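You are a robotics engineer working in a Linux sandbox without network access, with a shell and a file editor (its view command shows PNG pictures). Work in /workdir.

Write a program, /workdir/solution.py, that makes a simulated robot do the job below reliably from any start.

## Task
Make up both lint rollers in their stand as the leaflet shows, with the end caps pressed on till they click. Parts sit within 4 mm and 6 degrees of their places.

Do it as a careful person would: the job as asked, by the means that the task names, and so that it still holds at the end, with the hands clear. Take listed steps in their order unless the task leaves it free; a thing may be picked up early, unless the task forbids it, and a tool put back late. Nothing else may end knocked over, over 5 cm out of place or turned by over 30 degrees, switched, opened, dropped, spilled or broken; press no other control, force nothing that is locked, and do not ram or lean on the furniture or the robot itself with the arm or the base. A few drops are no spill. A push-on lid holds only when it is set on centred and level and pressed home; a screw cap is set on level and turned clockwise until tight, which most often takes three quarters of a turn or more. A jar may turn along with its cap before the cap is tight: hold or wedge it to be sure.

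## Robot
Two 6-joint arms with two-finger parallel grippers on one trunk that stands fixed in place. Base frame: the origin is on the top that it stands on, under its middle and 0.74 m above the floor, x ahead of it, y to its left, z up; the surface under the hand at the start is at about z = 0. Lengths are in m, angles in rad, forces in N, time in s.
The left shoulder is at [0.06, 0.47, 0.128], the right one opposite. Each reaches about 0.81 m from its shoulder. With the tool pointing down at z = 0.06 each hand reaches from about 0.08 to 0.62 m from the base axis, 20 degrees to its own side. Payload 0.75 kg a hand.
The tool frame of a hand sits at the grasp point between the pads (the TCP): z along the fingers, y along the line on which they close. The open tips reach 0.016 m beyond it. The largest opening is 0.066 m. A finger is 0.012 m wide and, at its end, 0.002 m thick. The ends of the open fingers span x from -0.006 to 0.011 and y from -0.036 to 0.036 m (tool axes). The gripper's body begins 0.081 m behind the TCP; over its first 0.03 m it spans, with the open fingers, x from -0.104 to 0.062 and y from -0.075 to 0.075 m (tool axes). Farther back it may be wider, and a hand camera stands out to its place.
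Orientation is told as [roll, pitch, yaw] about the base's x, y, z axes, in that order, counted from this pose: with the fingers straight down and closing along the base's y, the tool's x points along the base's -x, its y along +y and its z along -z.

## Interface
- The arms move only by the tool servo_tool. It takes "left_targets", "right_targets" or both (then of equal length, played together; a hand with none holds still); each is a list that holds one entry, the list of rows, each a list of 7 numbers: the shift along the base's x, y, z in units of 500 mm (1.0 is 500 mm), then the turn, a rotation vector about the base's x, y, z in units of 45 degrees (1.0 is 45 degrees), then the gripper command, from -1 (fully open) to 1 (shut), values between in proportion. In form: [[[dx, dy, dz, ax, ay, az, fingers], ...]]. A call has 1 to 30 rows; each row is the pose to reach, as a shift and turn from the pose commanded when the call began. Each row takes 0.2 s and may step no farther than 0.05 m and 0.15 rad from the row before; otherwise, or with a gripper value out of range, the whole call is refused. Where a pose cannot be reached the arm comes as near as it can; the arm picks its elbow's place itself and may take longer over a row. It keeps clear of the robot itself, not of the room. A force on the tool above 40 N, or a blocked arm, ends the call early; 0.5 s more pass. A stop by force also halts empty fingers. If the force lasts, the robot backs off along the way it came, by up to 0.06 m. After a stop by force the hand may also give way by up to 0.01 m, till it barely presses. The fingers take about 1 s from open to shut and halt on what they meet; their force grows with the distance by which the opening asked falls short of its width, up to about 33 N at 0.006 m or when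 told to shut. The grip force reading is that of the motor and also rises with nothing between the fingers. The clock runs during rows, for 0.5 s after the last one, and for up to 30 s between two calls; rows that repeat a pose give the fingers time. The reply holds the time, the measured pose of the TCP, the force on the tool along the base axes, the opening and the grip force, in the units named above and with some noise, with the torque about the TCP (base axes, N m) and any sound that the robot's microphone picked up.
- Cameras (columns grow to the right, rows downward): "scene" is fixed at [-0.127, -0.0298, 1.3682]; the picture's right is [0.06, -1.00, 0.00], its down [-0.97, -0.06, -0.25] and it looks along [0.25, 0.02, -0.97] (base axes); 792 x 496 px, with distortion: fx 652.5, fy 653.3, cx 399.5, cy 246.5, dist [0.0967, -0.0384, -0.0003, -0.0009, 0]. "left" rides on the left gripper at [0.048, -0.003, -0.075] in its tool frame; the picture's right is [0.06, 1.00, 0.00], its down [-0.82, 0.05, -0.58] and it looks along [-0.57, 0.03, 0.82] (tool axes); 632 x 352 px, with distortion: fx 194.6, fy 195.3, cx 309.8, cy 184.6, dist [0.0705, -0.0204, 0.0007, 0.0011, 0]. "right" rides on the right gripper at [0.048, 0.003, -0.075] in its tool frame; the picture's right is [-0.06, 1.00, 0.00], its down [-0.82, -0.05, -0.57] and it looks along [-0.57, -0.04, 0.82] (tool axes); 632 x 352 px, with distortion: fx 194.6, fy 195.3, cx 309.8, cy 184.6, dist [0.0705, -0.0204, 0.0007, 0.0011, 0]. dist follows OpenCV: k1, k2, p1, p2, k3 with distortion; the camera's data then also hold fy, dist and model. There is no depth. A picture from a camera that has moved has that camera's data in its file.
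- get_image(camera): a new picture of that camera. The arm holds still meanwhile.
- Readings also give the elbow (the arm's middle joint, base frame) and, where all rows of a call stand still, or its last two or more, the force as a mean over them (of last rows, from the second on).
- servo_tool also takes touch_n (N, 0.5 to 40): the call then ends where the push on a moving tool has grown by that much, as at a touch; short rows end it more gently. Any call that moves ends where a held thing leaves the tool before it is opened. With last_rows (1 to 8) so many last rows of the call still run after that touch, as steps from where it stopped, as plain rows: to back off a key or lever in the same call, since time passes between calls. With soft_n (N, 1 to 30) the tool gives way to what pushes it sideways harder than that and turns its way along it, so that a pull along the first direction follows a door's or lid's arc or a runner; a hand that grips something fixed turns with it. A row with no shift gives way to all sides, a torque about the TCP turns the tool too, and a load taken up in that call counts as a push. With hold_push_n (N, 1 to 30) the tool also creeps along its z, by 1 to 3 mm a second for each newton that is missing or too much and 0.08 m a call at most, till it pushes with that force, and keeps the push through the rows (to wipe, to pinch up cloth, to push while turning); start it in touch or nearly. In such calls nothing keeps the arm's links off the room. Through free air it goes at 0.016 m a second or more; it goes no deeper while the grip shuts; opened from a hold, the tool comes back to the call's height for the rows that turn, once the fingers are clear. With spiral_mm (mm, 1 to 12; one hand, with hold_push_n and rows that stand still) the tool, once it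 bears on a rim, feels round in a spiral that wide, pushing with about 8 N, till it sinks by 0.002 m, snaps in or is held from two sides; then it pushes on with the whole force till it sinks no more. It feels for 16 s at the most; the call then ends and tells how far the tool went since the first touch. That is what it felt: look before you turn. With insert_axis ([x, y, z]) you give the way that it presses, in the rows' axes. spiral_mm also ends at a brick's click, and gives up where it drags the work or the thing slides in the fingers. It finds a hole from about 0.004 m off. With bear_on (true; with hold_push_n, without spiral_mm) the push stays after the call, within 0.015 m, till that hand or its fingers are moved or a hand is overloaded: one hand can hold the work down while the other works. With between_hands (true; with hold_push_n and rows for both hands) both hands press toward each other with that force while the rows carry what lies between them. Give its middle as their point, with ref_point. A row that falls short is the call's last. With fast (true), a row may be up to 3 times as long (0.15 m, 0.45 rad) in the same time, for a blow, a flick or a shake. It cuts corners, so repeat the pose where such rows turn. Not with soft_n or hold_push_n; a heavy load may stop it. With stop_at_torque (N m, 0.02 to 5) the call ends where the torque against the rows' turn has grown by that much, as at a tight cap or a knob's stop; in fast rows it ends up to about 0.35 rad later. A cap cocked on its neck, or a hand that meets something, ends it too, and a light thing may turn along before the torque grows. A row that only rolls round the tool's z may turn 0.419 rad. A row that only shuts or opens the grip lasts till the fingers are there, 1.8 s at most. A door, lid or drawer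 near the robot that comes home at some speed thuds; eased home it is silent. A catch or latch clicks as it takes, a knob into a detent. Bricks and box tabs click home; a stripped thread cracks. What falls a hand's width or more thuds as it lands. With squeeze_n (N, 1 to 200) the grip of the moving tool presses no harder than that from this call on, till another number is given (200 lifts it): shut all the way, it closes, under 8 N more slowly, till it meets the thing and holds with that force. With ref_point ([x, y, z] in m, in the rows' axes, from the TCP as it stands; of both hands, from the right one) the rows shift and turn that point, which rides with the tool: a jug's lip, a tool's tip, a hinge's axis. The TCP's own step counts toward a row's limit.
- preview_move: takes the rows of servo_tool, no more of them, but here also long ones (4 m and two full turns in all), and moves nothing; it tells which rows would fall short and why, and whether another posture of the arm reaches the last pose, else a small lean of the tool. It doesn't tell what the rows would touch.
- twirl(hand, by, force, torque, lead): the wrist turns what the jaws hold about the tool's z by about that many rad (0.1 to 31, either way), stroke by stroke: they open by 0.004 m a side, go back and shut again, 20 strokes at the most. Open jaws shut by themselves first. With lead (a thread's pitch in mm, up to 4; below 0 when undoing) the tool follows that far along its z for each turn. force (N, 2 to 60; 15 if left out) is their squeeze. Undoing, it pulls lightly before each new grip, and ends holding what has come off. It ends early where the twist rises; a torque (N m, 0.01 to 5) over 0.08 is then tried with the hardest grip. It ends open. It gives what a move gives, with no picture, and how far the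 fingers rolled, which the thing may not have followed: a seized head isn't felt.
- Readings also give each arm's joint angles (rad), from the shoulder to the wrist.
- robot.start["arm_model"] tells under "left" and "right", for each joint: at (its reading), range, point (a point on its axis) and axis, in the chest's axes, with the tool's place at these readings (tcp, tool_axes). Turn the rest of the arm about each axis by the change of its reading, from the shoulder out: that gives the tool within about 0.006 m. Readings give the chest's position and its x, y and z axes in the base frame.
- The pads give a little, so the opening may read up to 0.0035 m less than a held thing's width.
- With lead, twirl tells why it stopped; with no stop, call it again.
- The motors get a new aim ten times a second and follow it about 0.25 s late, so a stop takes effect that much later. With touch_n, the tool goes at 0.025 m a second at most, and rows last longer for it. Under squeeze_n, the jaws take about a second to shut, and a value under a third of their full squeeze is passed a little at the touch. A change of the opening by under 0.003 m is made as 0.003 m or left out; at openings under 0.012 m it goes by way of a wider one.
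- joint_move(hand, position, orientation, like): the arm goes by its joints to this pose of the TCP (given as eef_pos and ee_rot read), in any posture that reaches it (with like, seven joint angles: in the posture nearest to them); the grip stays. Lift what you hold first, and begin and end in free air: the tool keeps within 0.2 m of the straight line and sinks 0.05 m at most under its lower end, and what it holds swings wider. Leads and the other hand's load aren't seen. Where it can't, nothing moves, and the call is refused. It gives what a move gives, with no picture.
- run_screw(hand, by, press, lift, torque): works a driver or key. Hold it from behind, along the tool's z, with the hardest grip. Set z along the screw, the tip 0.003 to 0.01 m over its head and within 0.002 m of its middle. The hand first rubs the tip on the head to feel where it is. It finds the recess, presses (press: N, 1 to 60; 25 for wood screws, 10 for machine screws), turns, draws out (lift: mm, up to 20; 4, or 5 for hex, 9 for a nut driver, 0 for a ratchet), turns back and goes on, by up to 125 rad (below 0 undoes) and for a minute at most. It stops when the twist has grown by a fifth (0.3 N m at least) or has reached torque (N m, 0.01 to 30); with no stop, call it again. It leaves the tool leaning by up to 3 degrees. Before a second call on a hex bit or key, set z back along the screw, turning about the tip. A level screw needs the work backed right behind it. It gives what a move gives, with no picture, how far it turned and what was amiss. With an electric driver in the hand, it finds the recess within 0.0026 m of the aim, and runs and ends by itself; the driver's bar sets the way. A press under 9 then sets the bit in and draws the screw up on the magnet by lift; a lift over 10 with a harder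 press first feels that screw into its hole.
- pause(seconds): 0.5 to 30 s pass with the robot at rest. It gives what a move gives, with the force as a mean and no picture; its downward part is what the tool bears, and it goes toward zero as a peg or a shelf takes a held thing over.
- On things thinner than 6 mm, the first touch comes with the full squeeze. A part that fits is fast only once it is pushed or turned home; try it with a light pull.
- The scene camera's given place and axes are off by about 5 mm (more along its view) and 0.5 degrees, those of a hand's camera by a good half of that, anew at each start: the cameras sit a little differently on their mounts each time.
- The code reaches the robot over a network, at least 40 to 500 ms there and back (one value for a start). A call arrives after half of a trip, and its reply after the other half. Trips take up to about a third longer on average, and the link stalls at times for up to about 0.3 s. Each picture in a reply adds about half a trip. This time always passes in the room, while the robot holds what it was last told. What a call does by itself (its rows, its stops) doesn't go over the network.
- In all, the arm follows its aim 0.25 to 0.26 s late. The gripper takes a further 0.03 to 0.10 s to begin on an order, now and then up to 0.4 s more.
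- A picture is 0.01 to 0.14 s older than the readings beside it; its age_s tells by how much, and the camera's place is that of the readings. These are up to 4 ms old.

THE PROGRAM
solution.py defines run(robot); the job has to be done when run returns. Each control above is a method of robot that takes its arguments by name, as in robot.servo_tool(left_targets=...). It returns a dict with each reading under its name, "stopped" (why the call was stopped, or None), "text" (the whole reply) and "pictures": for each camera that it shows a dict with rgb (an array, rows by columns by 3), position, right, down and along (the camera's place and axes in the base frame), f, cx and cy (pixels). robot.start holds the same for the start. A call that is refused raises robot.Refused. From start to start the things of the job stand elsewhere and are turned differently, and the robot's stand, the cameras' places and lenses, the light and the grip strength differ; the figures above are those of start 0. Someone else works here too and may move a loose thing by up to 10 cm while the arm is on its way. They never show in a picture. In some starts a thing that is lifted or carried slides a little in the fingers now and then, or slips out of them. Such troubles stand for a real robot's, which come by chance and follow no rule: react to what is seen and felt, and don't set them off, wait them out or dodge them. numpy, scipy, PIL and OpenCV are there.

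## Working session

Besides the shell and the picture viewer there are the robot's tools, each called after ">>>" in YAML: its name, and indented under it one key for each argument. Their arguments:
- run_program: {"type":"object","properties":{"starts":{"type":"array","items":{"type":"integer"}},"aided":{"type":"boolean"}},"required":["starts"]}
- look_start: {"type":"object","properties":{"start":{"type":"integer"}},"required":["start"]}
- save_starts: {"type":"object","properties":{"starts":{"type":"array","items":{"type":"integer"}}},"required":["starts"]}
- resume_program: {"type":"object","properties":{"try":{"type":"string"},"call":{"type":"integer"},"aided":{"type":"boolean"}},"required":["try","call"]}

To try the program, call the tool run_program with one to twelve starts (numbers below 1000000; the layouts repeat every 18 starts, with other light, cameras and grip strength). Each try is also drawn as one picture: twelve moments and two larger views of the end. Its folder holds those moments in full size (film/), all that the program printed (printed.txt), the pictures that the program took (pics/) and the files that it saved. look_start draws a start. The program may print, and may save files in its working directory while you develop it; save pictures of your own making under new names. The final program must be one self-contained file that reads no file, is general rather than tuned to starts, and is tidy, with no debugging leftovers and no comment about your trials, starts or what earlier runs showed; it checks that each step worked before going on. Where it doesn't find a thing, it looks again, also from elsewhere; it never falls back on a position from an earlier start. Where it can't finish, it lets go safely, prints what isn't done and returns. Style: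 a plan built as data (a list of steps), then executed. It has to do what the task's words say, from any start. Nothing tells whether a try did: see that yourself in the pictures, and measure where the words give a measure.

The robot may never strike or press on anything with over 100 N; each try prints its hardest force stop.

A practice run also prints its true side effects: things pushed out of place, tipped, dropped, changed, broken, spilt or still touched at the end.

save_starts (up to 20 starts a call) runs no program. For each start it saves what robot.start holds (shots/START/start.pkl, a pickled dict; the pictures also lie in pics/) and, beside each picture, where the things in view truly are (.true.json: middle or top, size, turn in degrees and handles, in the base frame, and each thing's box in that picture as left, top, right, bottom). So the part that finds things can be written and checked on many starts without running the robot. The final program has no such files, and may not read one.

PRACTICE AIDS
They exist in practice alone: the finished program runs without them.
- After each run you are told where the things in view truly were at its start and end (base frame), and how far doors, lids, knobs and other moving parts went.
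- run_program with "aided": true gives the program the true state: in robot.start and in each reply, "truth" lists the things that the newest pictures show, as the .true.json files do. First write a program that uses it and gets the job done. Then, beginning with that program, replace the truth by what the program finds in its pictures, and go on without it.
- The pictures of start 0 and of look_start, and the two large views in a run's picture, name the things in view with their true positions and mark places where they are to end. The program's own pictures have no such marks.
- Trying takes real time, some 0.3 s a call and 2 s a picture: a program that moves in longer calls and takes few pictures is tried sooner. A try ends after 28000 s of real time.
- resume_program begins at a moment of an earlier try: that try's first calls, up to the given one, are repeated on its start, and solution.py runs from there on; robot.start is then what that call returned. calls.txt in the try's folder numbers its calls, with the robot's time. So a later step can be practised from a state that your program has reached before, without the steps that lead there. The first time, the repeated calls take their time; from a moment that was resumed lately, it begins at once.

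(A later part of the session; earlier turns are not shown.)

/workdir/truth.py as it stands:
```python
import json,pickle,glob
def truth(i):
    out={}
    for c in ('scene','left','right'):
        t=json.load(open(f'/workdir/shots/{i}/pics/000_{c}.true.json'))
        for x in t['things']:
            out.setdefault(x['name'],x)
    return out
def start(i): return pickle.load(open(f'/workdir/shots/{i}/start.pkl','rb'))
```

View /workdir/pics/sheet1.png

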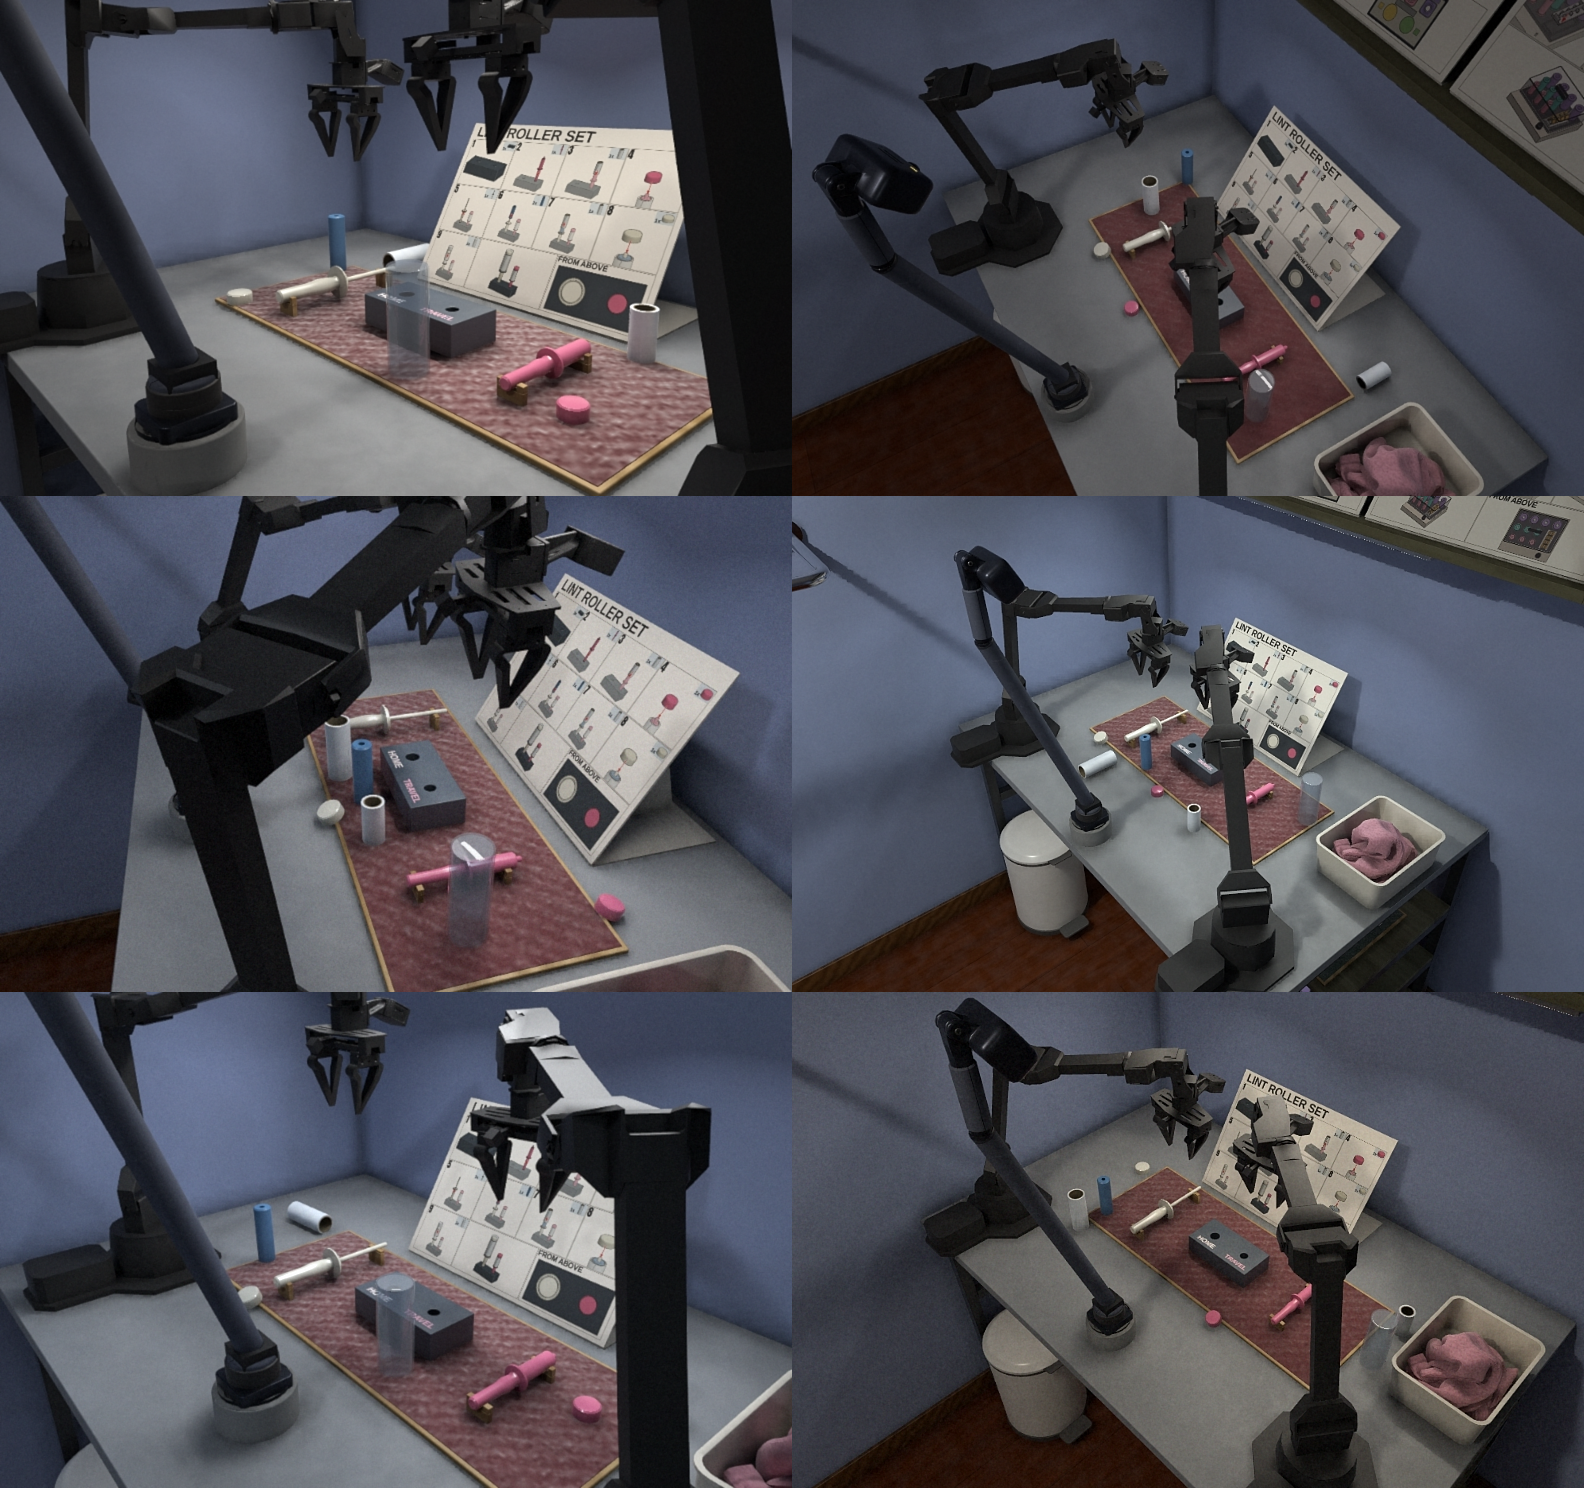

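View /workdir/pics/sheet2.png

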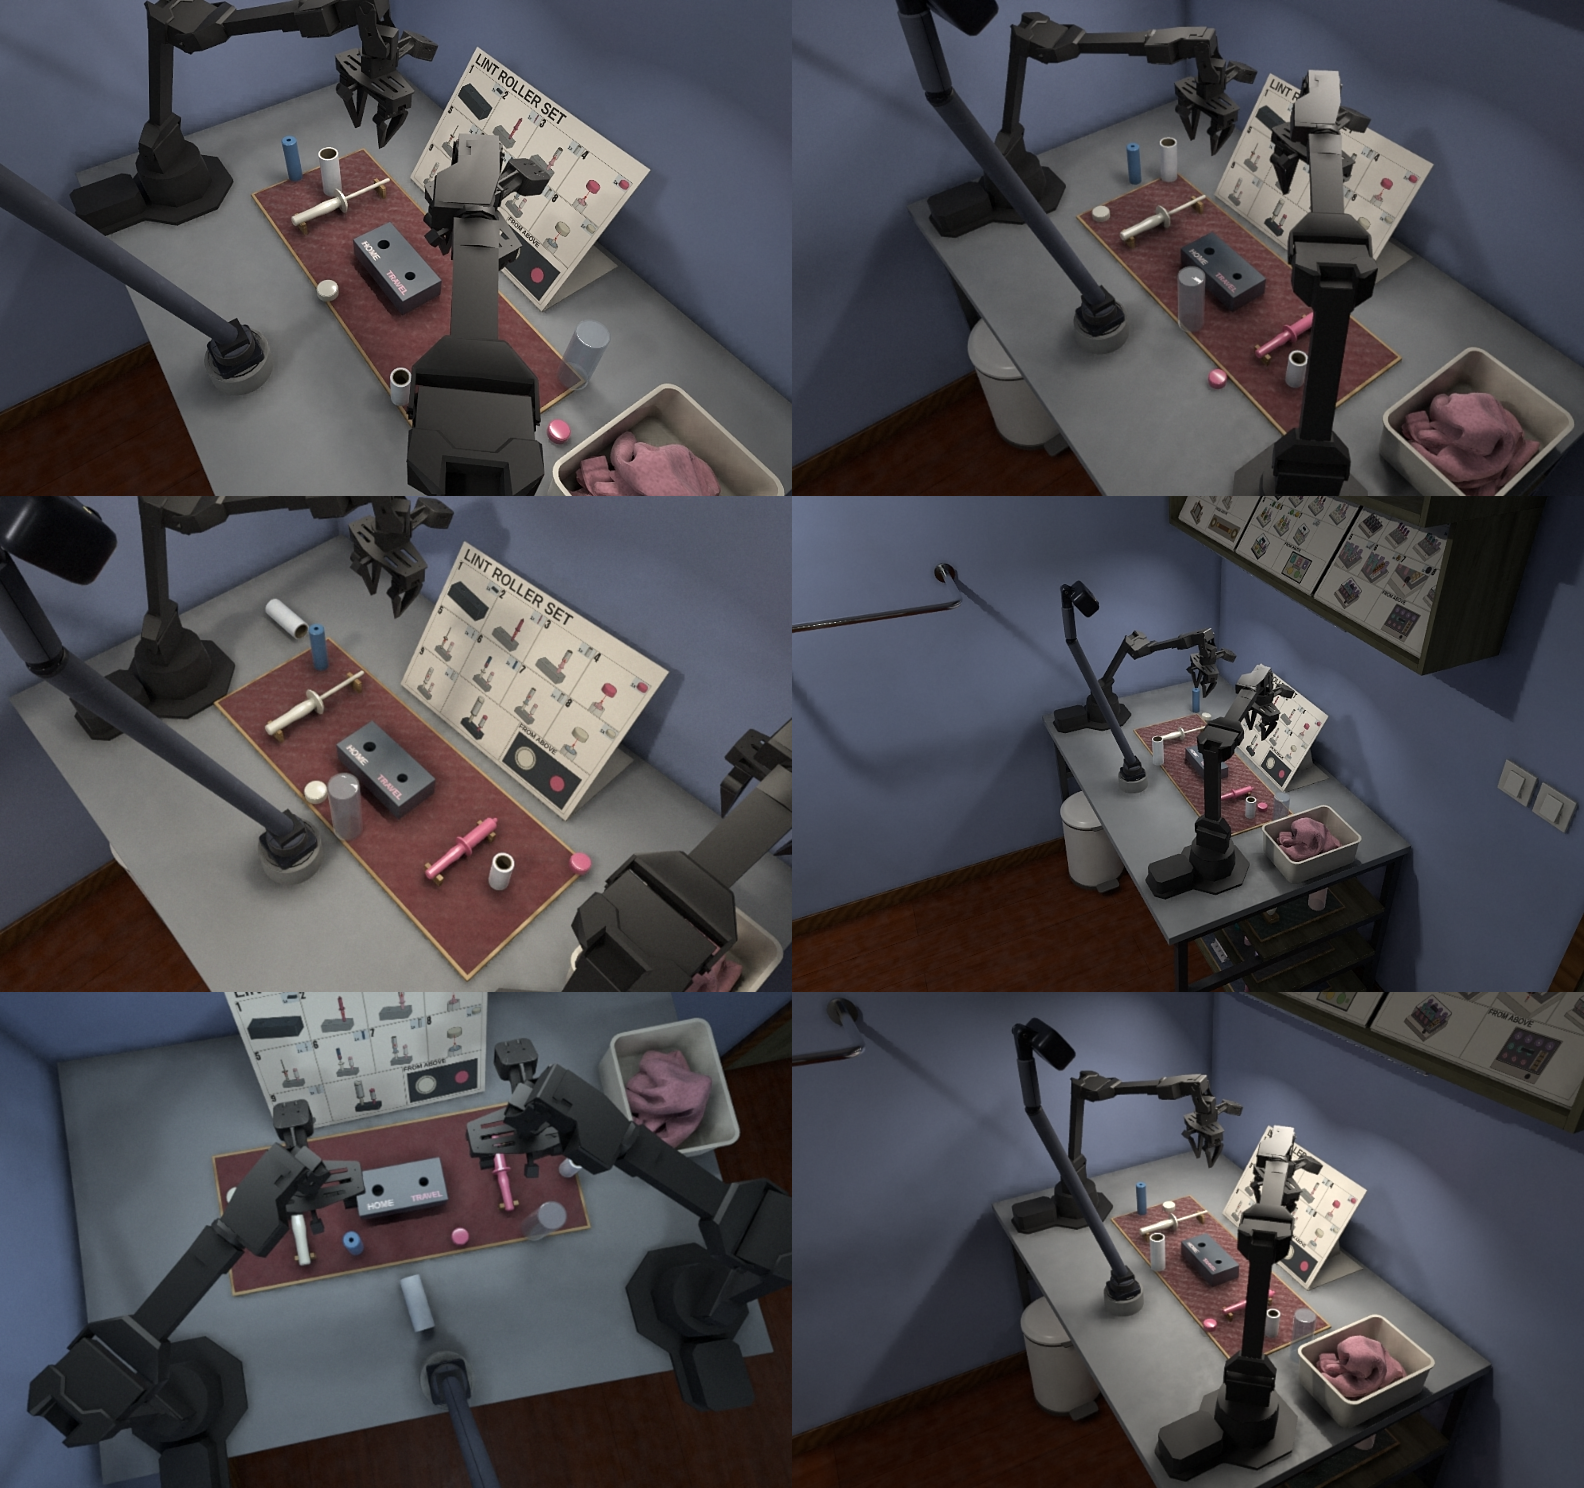

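```bash
cd /workdir; python3 -c "
from PIL import Image
W=Image.new('RGB',(1500,1300))
im=Image.open('shots/6/pics/000_scene.png').crop((415,110,715,345)).resize((1500,1175),Image.LANCZOS)
im.save('pics/leaf.png')
"
```

```text
(no output)
```

View /workdir/pics/leaf.png

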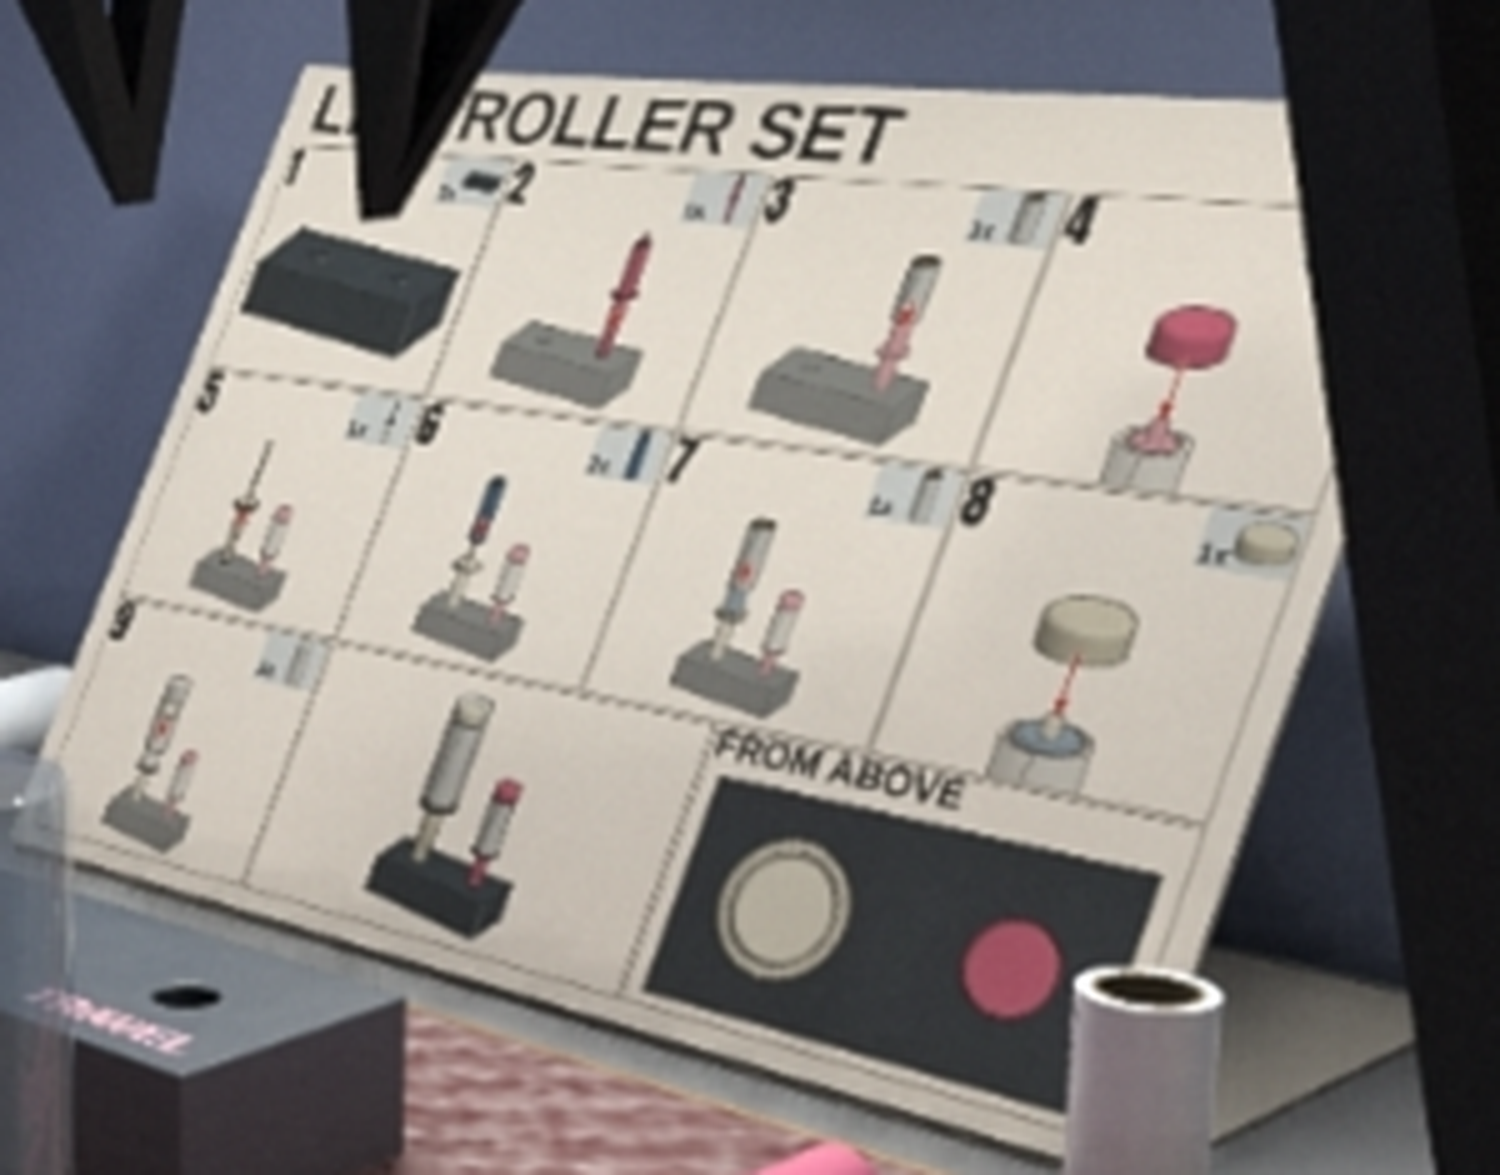

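>>> look_start:
  start: 6

```text
clock: 0.0
left_eef_pos: [0.4174, 0.3144, 0.2381]
left_ee_rot: [0.005, 0.009, 0.0]
left_ft_force: [0.5, -0.4, -0.2]
left_torque: [0.01, 0.04, -0.03]
left_opening: 0.066
left_finger_force: 0.1
left_joint angles: [0.41, 0.112, 0.0, 1.398, 0.0, 1.644, 0.41]
left_elbow: [0.145, 0.4331, 0.4191]
right_eef_pos: [0.2767, -0.086, 0.286]
right_ee_rot: [-0.01, 0.004, 0.0]
right_ft_force: [0.9, -0.4, -0.8]
right_torque: [0.03, 0.01, 0.01]
right_opening: 0.066
right_finger_force: 0.1
right_joint angles: [1.058, 0.351, 0.0, 0.894, -0.002, 1.909, 1.056]
right_elbow: [0.138, -0.331, 0.389]
chest position: [0.0001, 0.0001, 0.1283]
chest axes: [[1.0, 0.0, 0.0], [0.0, 1.0, 0.0], [0.0, 0.0, 1.0]]
pictures: runs/002_start6/pics/000_scene.png, runs/002_start6/pics/000_right.png, runs/002_start6/pics/000_left.png
```

View /workdir/runs/002_start6/pics/000_scene.png

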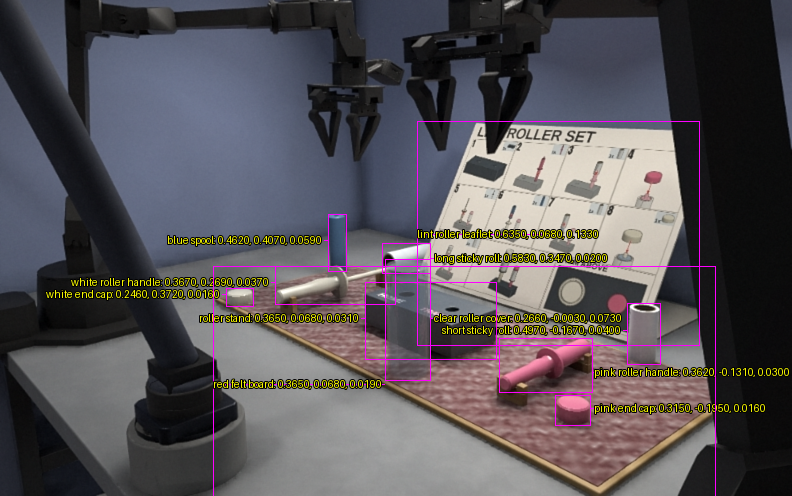

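```bash
cd /workdir; python3 -c "
from PIL import Image
im=Image.open('shots/6/pics/000_scene.png')
a=im.crop((210,200,670,440)).resize((1610,840),Image.LANCZOS)
b=im.crop((280,0,570,170)).resize((1160,680),Image.LANCZOS).point(lambda v:min(255,int(255*(v/255)**0.5)))
W=Image.new('RGB',(1610,1520));W.paste(a,(0,0));W.paste(b,(0,840));W.save('pics/a.png')
"
```

```text
(no output)
```

View /workdir/pics/a.png

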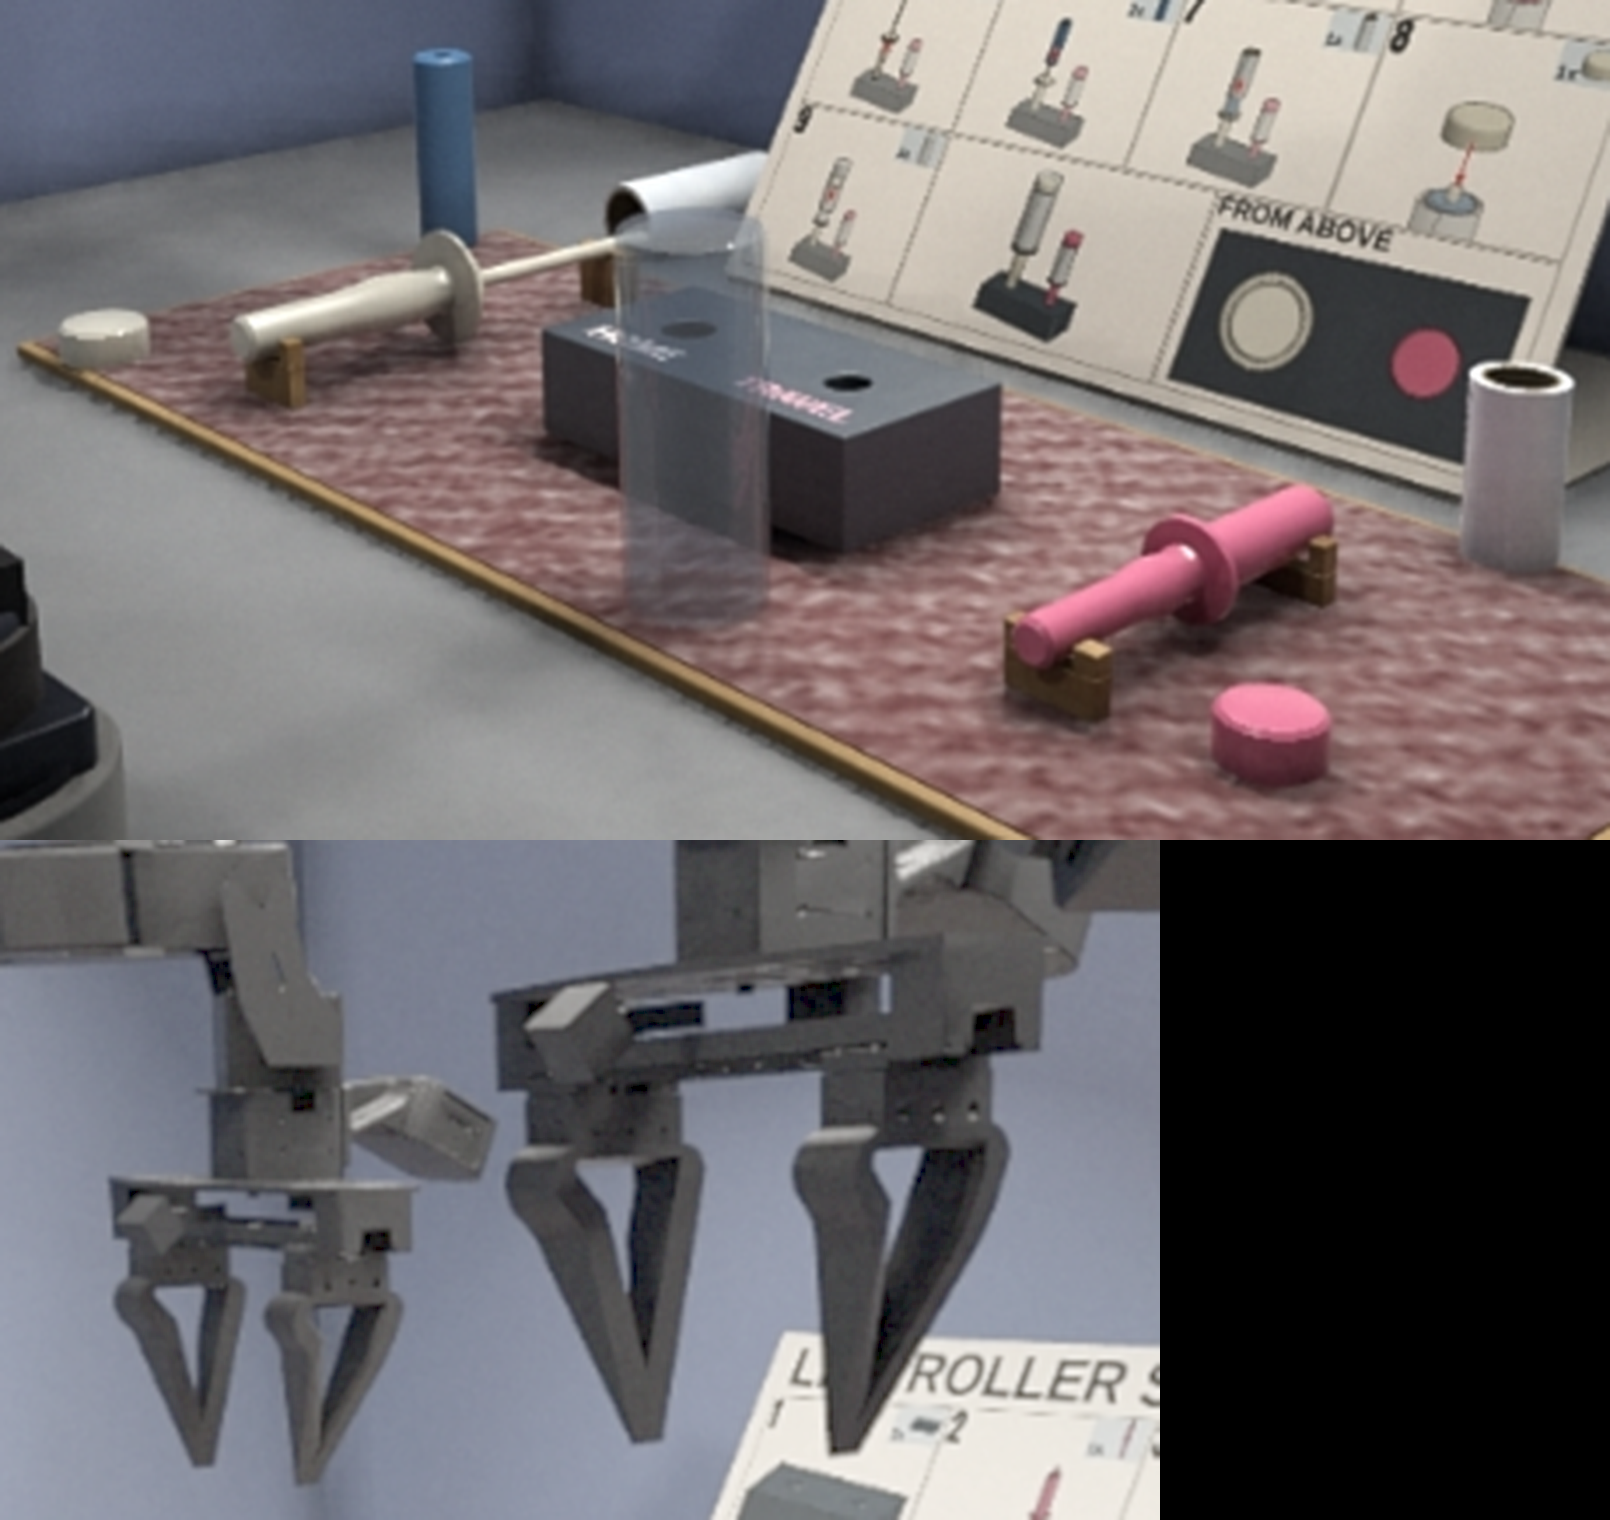

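```bash
cd /workdir; mkdir -p src
cat > solution.py <<'E'
import os, sys, time, pickle
import numpy as np
from scipy.spatial.transform import Rotation as Rot
R0=np.diag([-1.,1,-1])
def run(robot):
    print(os.getcwd(), os.listdir('.'), os.path.exists('/workdir/truth.py'), os.cpu_count(), sys.version)
    print([a for a in dir(robot) if not a.startswith('_')])
    log=[]
    def show(tag,r):
        print(tag, r['clock'], r['left_eef_pos'], r['left_ee_rot'], r['left_ft_force'], r['left_joint angles'], r['stopped'], list(r['pictures']))
    r=robot.start; show('start',r); print(r.keys()); print(r['truth'])
    t=time.time()
    r=robot.servo_tool(left_targets=[[[0,0,0,0,0,0,-1]]]); show('still',r); print(r['text'], r.keys(), time.time()-t)
    for ax in range(3):
        for sgn in (1,-1):
            for k in range(8):
                d=[0,0,0,0,0,0,-1]; d[ax]=sgn*0.001/0.5
                r=robot.servo_tool(left_targets=[[d,d]]); show(f'{ax} {sgn}',r)
    print(time.time()-t)
    r=robot.joint_move(hand='left',position=[0.3,0.2,0.2],orientation=[0,0,0]); show('jm',r); print(r['text'])
    r=robot.pause(seconds=2); show('pause',r); print(r['text'])
    r=robot.servo_tool(left_targets=[[[0,0,0,0,0,0,-1]]]); show('still',r)
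    r=robot.joint_move(hand='left',position=[0.3,0.15,0.2],orientation=[0.2,-0.6,-0.7]); show('jm',r)
    r=robot.preview_move(left_targets=[[[0.1,0,0,0,0,0,-1],[1,0,0,0,0,0,-1]]]); print(r)
    t=time.time()
    r=robot.get_image(camera='left'); show('img',r); print(r['text'], r['truth'], time.time()-t)
E
```

```text
(no output)
```

>>> run_program:
  starts: [0]
  aided: true

```text
start 0: the program crashed; ended at 55 s after 55 calls; force stops 0; side effects: none; picture: runs/003_start0/film.png
truly, at the start (base frame, m): pink roller handle middle [0.262, -0.231, 0.03], turned -90.0 degrees; short sticky roll middle [0.17, -0.04, 0.04], turned 31.0 degrees; white roller handle middle [0.267, 0.169, 0.037], turned -90.0 degrees; blue spool middle [0.397, 0.306, 0.059], turned -71.0 degrees; long sticky roll middle [0.158, 0.263, 0.058], turned -158.0 degrees; clear roller cover middle [0.279, -0.32, 0.073], turned -107.0 degrees; pink end cap middle [0.166, 0.027, 0.016], turned -60.0 degrees; white end cap middle [0.215, 0.106, 0.016], turned -172.0 degrees; roller stand middle [0.265, -0.032, 0.031], turned -90.0 degrees; red felt board middle [0.265, -0.032, 0.019], turned -90.0 degrees; lint roller leaflet middle [0.522, -0.034, 0.133], turned -89.0 degrees
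truly, at the end (base frame, m): pink roller handle middle [0.262, -0.231, 0.03], turned -90.0 degrees; short sticky roll middle [0.17, -0.04, 0.04], turned 31.0 degrees; white roller handle middle [0.267, 0.169, 0.037], turned -90.0 degrees; blue spool middle [0.397, 0.306, 0.059], turned -71.0 degrees; long sticky roll middle [0.158, 0.263, 0.058], turned -158.0 degrees; clear roller cover middle [0.279, -0.32, 0.073], turned -107.0 degrees; pink end cap middle [0.166, 0.027, 0.016], turned -60.0 degrees; white end cap middle [0.215, 0.106, 0.016], turned -172.0 degrees; roller stand middle [0.265, -0.032, 0.031], turned -90.0 degrees; red felt board middle [0.265, -0.032, 0.019], turned -90.0 degrees; lint roller leaflet middle [0.522, -0.034, 0.133], turned -89.0 degrees
osture reaches the last pose from here)', 'left hand would fall short': 'row 2 (row 2: the arm is stretched; short by 0.146 m and 0.0 rad; no clear posture reaches the last pose from here)', 'truth': [{'name': 'pink roller handle', 'centre': [0.262, -0.231, 0.03], 'size': [0.035, 0.035, 0.155], 'yaw': -90.0, 'tilt': 90, 'foot_top_z': [0.01, 0.05]}, {'name': 'short sticky roll', 'centre': [0.17, -0.04, 0.04], 'size': [0.032, 0.032, 0.064], 'yaw': 31.0, 'tilt': 0, 'foot_top_z': [0.008, 0.072]}, {'name': 'white roller handle', 'centre': [0.267, 0.169, 0.037], 'size': [0.052, 0.052, 0.224], 'yaw': -90.0, 'tilt': 90, 'foot_top_z': [0.007, 0.066]}, {'name': 'blue spool', 'centre': [0.397, 0.306, 0.059], 'size': [0.03, 0.03, 0.102], 'yaw': -71.0, 'tilt': 0, 'foot_top_z': [0.008, 0.11]}, {'name': 'long sticky roll', 'centre': [0.158, 0.263, 0.058], 'size': [0.039, 0.039, 0.1], 'yaw': -158.0, 'tilt': 0, 'foot_top_z': [0.008, 0.108]}, {'name': 'clear roller cover', 'centre': [0.279, -0.32, 0.073], 'size': [0.05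, 0.05, 0.13], 'yaw': -107.0, 'tilt': 0, 'foot_top_z': [0.008, 0.138]}, {'name': 'pink end cap', 'centre': [0.166, 0.027, 0.016], 'size': [0.033, 0.033, 0.016], 'yaw': -60.0, 'tilt': 0, 'foot_top_z': [0.008, 0.024]}, {'name': 'white end cap', 'centre': [0.215, 0.106, 0.016], 'size': [0.039, 0.039, 0.016], 'yaw': -172.0, 'tilt': 0, 'foot_top_z': [0.008, 0.024]}, {'name': 'roller stand', 'centre': [0.265, -0.032, 0.031], 'size': [0.17, 0.084, 0.046], 'yaw': -90.0, 'tilt': 0, 'foot_top_z': [0.008, 0.054]}, {'name': 'red felt board', 'centre': [0.265, -0.032, 0.019], 'size': [0.7, 0.28, 0.037], 'yaw': -90.0, 'tilt': 0, 'foot_top_z': [0.0, 0.037]}, {'name': 'lint roller leaflet', 'centre': [0.522, -0.034, 0.133], 'size': [0.42, 0.193, 0.265], 'yaw': -89.0, 'tilt': 0, 'foot_top_z': [0.0, 0.265]}], 'pictures': {}}
Traceback (most recent call last):
  File "solution.py", line 26, in run
    r=robot.get_image(camera='left'); show('img',r); print(r['text'], r['truth'], time.time()-t)
                                      ~~~~^^^^^^^^^
  File "solution.py", line 10, in show
    print(tag, r['clock'], r['left_eef_pos'], r['left_ee_rot'], r['left_ft_force'], r['left_joint angles'], r['stopped'], list(r['pictures']))
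               ~^^^^^^^^^
KeyError: 'clock'
```

```bash
cd /workdir; ls -R runs/003_start0 | head -30; cut -c1-420 runs/003_start0/printed.txt | grep -v '^right_\|^chest\|^left_' | head -80; head -5 runs/003_start0/calls.txt
```

```text
runs/003_start0:
calls.txt
film
film.png
pics
printed.txt
solution.py

runs/003_start0/film:
00_0s.png
01_6s.png
02_11s.png
03_17s.png
04_23s.png
05_29s.png
06_29s.png
07_35s.png
08_41s.png
09_47s.png
10_52s.png
11_55s.png

runs/003_start0/pics:
000_left.json
000_left.png
000_right.json
000_right.png
000_scene.json
000_scene.png
064_left.json
/workdir/runs/003_start0 ['.link', 'solution.py', 'printed.txt', 'pics'] True 2 3.13.15 (main, Aug  5 2026, 12:25:43) [GCC 15.3.0]
['Refused', 'start']
start 0.0 [0.3547, 0.2229, 0.2386] [0.007, 0.007, 0.0] [0.8, -1.3, 0.6] [0.698, 0.093, 0.0, 1.421, -0.002, 1.639, 0.698] None ['scene', 'right', 'left']
dict_keys(['stopped', 'text', 'clock', 'left_eef_pos', 'left_ee_rot', 'left_ft_force', 'left_torque', 'left_opening', 'left_finger_force', 'left_joint angles', 'left_elbow', 'right_eef_pos', 'right_ee_rot', 'right_ft_force', 'right_torque', 'right_opening', 'right_finger_force', 'right_joint angles', 'right_elbow', 'chest position', 'chest axes', 'truth', 'pictures', 'arm_model'])
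[{'name': 'pink roller handle', 'centre': [0.262, -0.231, 0.03], 'size': [0.035, 0.035, 0.155], 'yaw': -90.0, 'tilt': 90, 'foot_top_z': [0.01, 0.05]}, {'name': 'short sticky roll', 'centre': [0.17, -0.04, 0.04], 'size': [0.032, 0.032, 0.064], 'yaw': 31.0, 'tilt': 0, 'foot_top_z': [0.008, 0.072]}, {'name': 'white roller handle', 'centre': [0.267, 0.169, 0.037], 'size': [0.052, 0.052, 0.224], 'yaw': -90.0, 'tilt': 90, 
still 0.8 [0.355, 0.2227, 0.2385] [0.007, 0.005, 0.0] [3.4, -3.6, 3.7] [0.698, 0.093, 0.0, 1.421, -0.002, 1.635, 0.698] None []
clock: 0.8
left joints allow a turn about the tool's z of: [3.665, -2.269]
0 1 1.8 [0.355, 0.2227, 0.2385] [0.007, 0.005, 0.0] [-1.3, 0.1, -0.2] [0.698, 0.093, 0.0, 1.422, -0.002, 1.635, 0.696] None []
0 1 2.8 [0.3558, 0.2236, 0.2384] [0.005, 0.005, 0.0] [-2.0, 0.2, -0.6] [0.695, 0.093, 0.0, 1.422, -0.002, 1.635, 0.693] None []
0 1 3.8 [0.3564, 0.2237, 0.2406] [0.003, 0.002, 0.0] [-11.1, 8.5, -8.2] [0.695, 0.093, 0.0, 1.414, -0.002, 1.641, 0.693] None []
0 1 4.8 [0.3569, 0.2237, 0.2414] [0.003, 0.002, 0.0] [-11.6, 9.3, -7.6] [0.693, 0.093, 0.0, 1.41, -0.002, 1.642, 0.693] None []
0 1 5.8 [0.3581, 0.2231, 0.2419] [0.003, 0.002, 0.0] [-12.3, 9.3, -8.6] [0.693, 0.098, 0.0, 1.403, -0.002, 1.646, 0.691] None []
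0 1 6.8 [0.3588, 0.2235, 0.2421] [0.003, 0.002, 0.0] [-8.8, 6.0, -4.5] [0.691, 0.098, 0.0, 1.403, -0.002, 1.646, 0.689] None []
0 1 7.8 [0.3591, 0.2237, 0.2422] [0.003, 0.002, 0.0] [-9.1, 6.0, -5.2] [0.689, 0.098, 0.0, 1.401, -0.002, 1.646, 0.688] None []
0 1 8.8 [0.3596, 0.2237, 0.2406] [0.005, 0.005, 0.0] [-11.4, 8.3, -6.9] [0.689, 0.103, 0.0, 1.401, -0.002, 1.646, 0.688] None []
0 -1 9.8 [0.3598, 0.2236, 0.2407] [0.005, 0.003, 0.0] [-10.7, 8.4, -5.5] [0.689, 0.103, 0.0, 1.4, -0.002, 1.646, 0.688] None []
0 -1 10.8 [0.3599, 0.2236, 0.2408] [0.005, 0.003, 0.0] [-5.3, 3.4, -3.7] [0.688, 0.103, 0.0, 1.4, -0.002, 1.646, 0.688] None []
0 -1 11.8 [0.3599, 0.2236, 0.2408] [0.005, 0.003, 0.0] [2.9, -0.8, 3.1] [0.688, 0.103, 0.0, 1.4, -0.002, 1.646, 0.688] None []
0 -1 12.8 [0.3594, 0.2239, 0.2395] [0.009, 0.007, 0.0] [6.4, -3.6, 6.6] [0.689, 0.105, 0.0, 1.403, -0.002, 1.646, 0.688] None []
0 -1 13.7 [0.3582, 0.2238, 0.2384] [0.01, 0.011, 0.0] [8.1, -5.4, 6.4] [0.691, 0.105, 0.0, 1.408, -0.002, 1.646, 0.691] None []
0 -1 14.7 [0.358, 0.2238, 0.2381] [0.012, 0.011, 0.0] [8.2, -5.8, 6.3] [0.691, 0.103, 0.0, 1.408, -0.002, 1.646, 0.691] None []
0 -1 15.7 [0.3572, 0.2234, 0.2375] [0.012, 0.012, 0.0] [9.4, -6.4, 6.3] [0.695, 0.103, 0.0, 1.41, -0.002, 1.646, 0.693] None []
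0 -1 16.7 [0.3571, 0.2234, 0.2374] [0.012, 0.012, 0.0] [7.7, -5.0, 5.2] [0.695, 0.103, 0.0, 1.412, -0.002, 1.646, 0.693] None []
1 1 17.7 [0.3564, 0.2234, 0.2356] [0.016, 0.015, 0.0] [9.6, -6.9, 7.6] [0.695, 0.103, 0.0, 1.417, -0.002, 1.642, 0.693] None []
1 1 18.7 [0.3563, 0.2235, 0.2355] [0.016, 0.015, 0.0] [8.2, -7.5, 5.4] [0.695, 0.103, 0.0, 1.419, -0.002, 1.642, 0.693] None []
1 1 19.7 [0.3563, 0.2237, 0.2354] [0.016, 0.015, 0.0] [7.5, -7.6, 4.8] [0.695, 0.103, 0.0, 1.419, -0.002, 1.642, 0.693] None []
1 1 20.7 [0.3563, 0.2249, 0.2348] [0.017, 0.017, 0.0] [9.9, -8.8, 5.4] [0.691, 0.103, 0.0, 1.422, -0.002, 1.642, 0.691] None []
1 1 21.7 [0.3565, 0.2258, 0.2343] [0.017, 0.019, 0.0] [10.4, -9.8, 6.0] [0.689, 0.101, 0.0, 1.424, -0.002, 1.642, 0.689] None []
1 1 22.7 [0.357, 0.2263, 0.2344] [0.017, 0.019, 0.0] [10.2, -10.4, 5.2] [0.688, 0.101, 0.0, 1.424, -0.002, 1.642, 0.686] None []
1 1 23.7 [0.3566, 0.2268, 0.2337] [0.019, 0.021, 0.0] [11.3, -10.8, 4.9] [0.688, 0.101, 0.0, 1.428, -0.002, 1.642, 0.686] None []
1 1 24.7 [0.3567, 0.2281, 0.2326] [0.021, 0.023, 0.0] [13.7, -10.6, 6.6] [0.684, 0.101, 0.0, 1.431, -0.002, 1.642, 0.682] None []
1 -1 25.7 [0.3566, 0.2282, 0.2326] [0.021, 0.023, 0.0] [10.2, -7.9, 2.8] [0.684, 0.099, 0.0, 1.431, -0.002, 1.642, 0.684] None []
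1 -1 26.7 [0.3566, 0.2282, 0.2328] [0.021, 0.023, 0.0] [8.1, -5.8, 0.9] [0.684, 0.099, 0.0, 1.433, -0.002, 1.642, 0.684] None []
1 -1 27.7 [0.3559, 0.2275, 0.233] [0.021, 0.023, 0.0] [10.3, -7.4, 5.2] [0.688, 0.099, 0.0, 1.433, -0.002, 1.642, 0.686] None []
1 -1 28.7 [0.3557, 0.2274, 0.2331] [0.021, 0.023, 0.0] [7.2, -4.0, 0.8] [0.688, 0.099, 0.0, 1.433, -0.002, 1.641, 0.686] None []
1 -1 29.6 [0.3552, 0.2266, 0.2333] [0.021, 0.021, 0.0] [1.5, -0.1, -2.1] [0.689, 0.098, 0.0, 1.433, -0.002, 1.641, 0.689] None []
1 -1 30.6 [0.3547, 0.2258, 0.2333] [0.019, 0.021, 0.0] [-1.1, 1.8, -4.8] [0.693, 0.098, 0.0, 1.431, -0.002, 1.641, 0.691] None []
1 -1 31.6 [0.3547, 0.2257, 0.2336] [0.019, 0.021, 0.0] [-0.7, 1.2, -4.7] [0.693, 0.098, 0.0, 1.431, -0.002, 1.641, 0.691] None []
1 -1 32.6 [0.3543, 0.225, 0.2338] [0.019, 0.019, 0.0] [-3.0, 2.5, -7.4] [0.695, 0.098, 0.0, 1.431, -0.002, 1.641, 0.695] None []
2 1 33.6 [0.3549, 0.2242, 0.2356] [0.016, 0.016, 0.0] [-5.6, 5.6, -9.6] [0.696, 0.098, 0.0, 1.426, -0.002, 1.641, 0.695] None []
2 1 34.6 [0.3549, 0.2241, 0.236] [0.014, 0.014, 0.0] [-5.4, 4.4, -7.8] [0.696, 0.098, 0.0, 1.424, -0.002, 1.641, 0.695] None []
2 1 35.6 [0.3549, 0.2239, 0.2383] [0.014, 0.014, 0.0] [-5.2, 5.5, -8.0] [0.696, 0.098, 0.0, 1.415, -0.002, 1.648, 0.695] None []
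2 1 36.6 [0.3546, 0.2239, 0.2391] [0.014, 0.014, 0.0] [-6.0, 5.1, -8.8] [0.696, 0.098, 0.0, 1.414, -0.002, 1.651, 0.695] None []
2 1 37.6 [0.3551, 0.2238, 0.2417] [0.012, 0.013, 0.0] [-6.8, 5.3, -7.7] [0.696, 0.098, 0.0, 1.405, -0.002, 1.656, 0.695] None []
2 1 38.6 [0.355, 0.2238, 0.242] [0.012, 0.013, 0.0] [-2.3, 3.2, -6.1] [0.696, 0.098, 0.0, 1.403, -0.002, 1.658, 0.695] None []
2 1 39.6 [0.3551, 0.224, 0.2422] [0.012, 0.013, 0.0] [-7.3, 5.4, -8.7] [0.696, 0.098, 0.0, 1.403, -0.002, 1.66, 0.695] None []
2 1 40.6 [0.3549, 0.2236, 0.2446] [0.011, 0.011, 0.0] [-7.7, 7.5, -8.5] [0.696, 0.098, 0.0, 1.395, -0.002, 1.665, 0.695] None []
2 -1 41.6 [0.3549, 0.2235, 0.2448] [0.011, 0.011, 0.0] [0.6, 0.2, 0.3] [0.696, 0.098, 0.0, 1.395, -0.002, 1.665, 0.695] None []
2 -1 42.6 [0.3548, 0.2234, 0.2448] [0.011, 0.009, 0.0] [1.6, 0.0, 0.7] [0.696, 0.098, 0.0, 1.395, -0.002, 1.665, 0.695] None []
2 -1 43.5 [0.3549, 0.2232, 0.2447] [0.011, 0.009, 0.0] [4.0, -2.6, 4.1] [0.696, 0.098, 0.0, 1.395, -0.002, 1.663, 0.696] None []
2 -1 44.5 [0.3548, 0.2231, 0.2447] [0.011, 0.009, 0.0] [-1.3, 1.6, 0.2] [0.696, 0.098, 0.0, 1.395, -0.002, 1.663, 0.696] None []
2 -1 45.5 [0.3558, 0.2226, 0.2446] [0.007, 0.005, 0.0] [4.6, -4.4, 6.3] [0.696, 0.098, 0.0, 1.396, -0.002, 1.658, 0.696] None []
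2 -1 46.5 [0.3558, 0.2224, 0.2429] [0.007, 0.007, 0.0] [6.4, -4.3, 6.2] [0.698, 0.098, 0.0, 1.401, -0.002, 1.653, 0.696] None []
2 -1 47.5 [0.3555, 0.2229, 0.2409] [0.009, 0.009, 0.0] [7.6, -3.7, 6.8] [0.698, 0.098, 0.0, 1.407, -0.002, 1.649, 0.696] None []
2 -1 48.5 [0.3554, 0.2227, 0.2399] [0.009, 0.009, 0.0] [7.0, -5.3, 6.5] [0.698, 0.098, 0.0, 1.412, -0.002, 1.646, 0.696] None []
32.26682448387146
jm 49.6 [0.3027, 0.1994, 0.1881] [0.03, 0.028, 0.0] [11.7, -11.6, 3.3] [0.838, 0.049, 0.0, 1.646, 0.002, 1.487, 0.838] None []
clock: 49.6
pause 52.2 [0.3021, 0.2, 0.1878] [0.03, 0.028, 0.0] [10.4, -10.7, 2.9] [0.84, 0.047, 0.0, 1.651, 0.002, 1.485, 0.838] None []
clock: 52.2
still 53.0 [0.302, 0.2, 0.1878] [0.028, 0.028, 0.0] [9.5, -9.0, 1.8] [0.84, 0.045, 0.0, 1.651, 0.002, 1.485, 0.838] None []
jm 54.4 [0.3008, 0.1497, 0.1871] [0.211, -0.562, -0.696] [6.9, -12.3, 1.8] [1.131, -0.108, 0.0, 1.95, -0.531, 0.939, 0.735] None []
{'stopped': None, 'text': 'left hand would fall short: row 2 (row 2: the arm is stretched; short by 0.146 m and 0.0 rad; no clear posture reaches the last pose from here)', 'left hand would fall short': 'row 2 (row 2: the arm is stretched; short by 0.146 m and 0.0 rad; no clear posture reaches the last pose from here)', 'truth': [{'name': 'pink roller handle', 'centre': [0.262, -0.231, 0.03], 'size': [0.035, 0.035, 0
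Traceback (most recent call last):
  File "solution.py", line 26, in run
    r=robot.get_image(camera='left'); show('img',r); print(r['text'], r['truth'], time.time()-t)
                                      ~~~~^^^^^^^^^
  File "solution.py", line 10, in show
    print(tag, r['clock'], r['left_eef_pos'], r['left_ee_rot'], r['left_ft_force'], r['left_joint angles'], r['stopped'], list(r['pictures']))
               ~^^^^^^^^^
KeyError: 'clock'
1 0.8 s servo_tool
2 1.8 s servo_tool
3 2.8 s servo_tool
4 3.8 s servo_tool
5 4.8 s servo_tool
```

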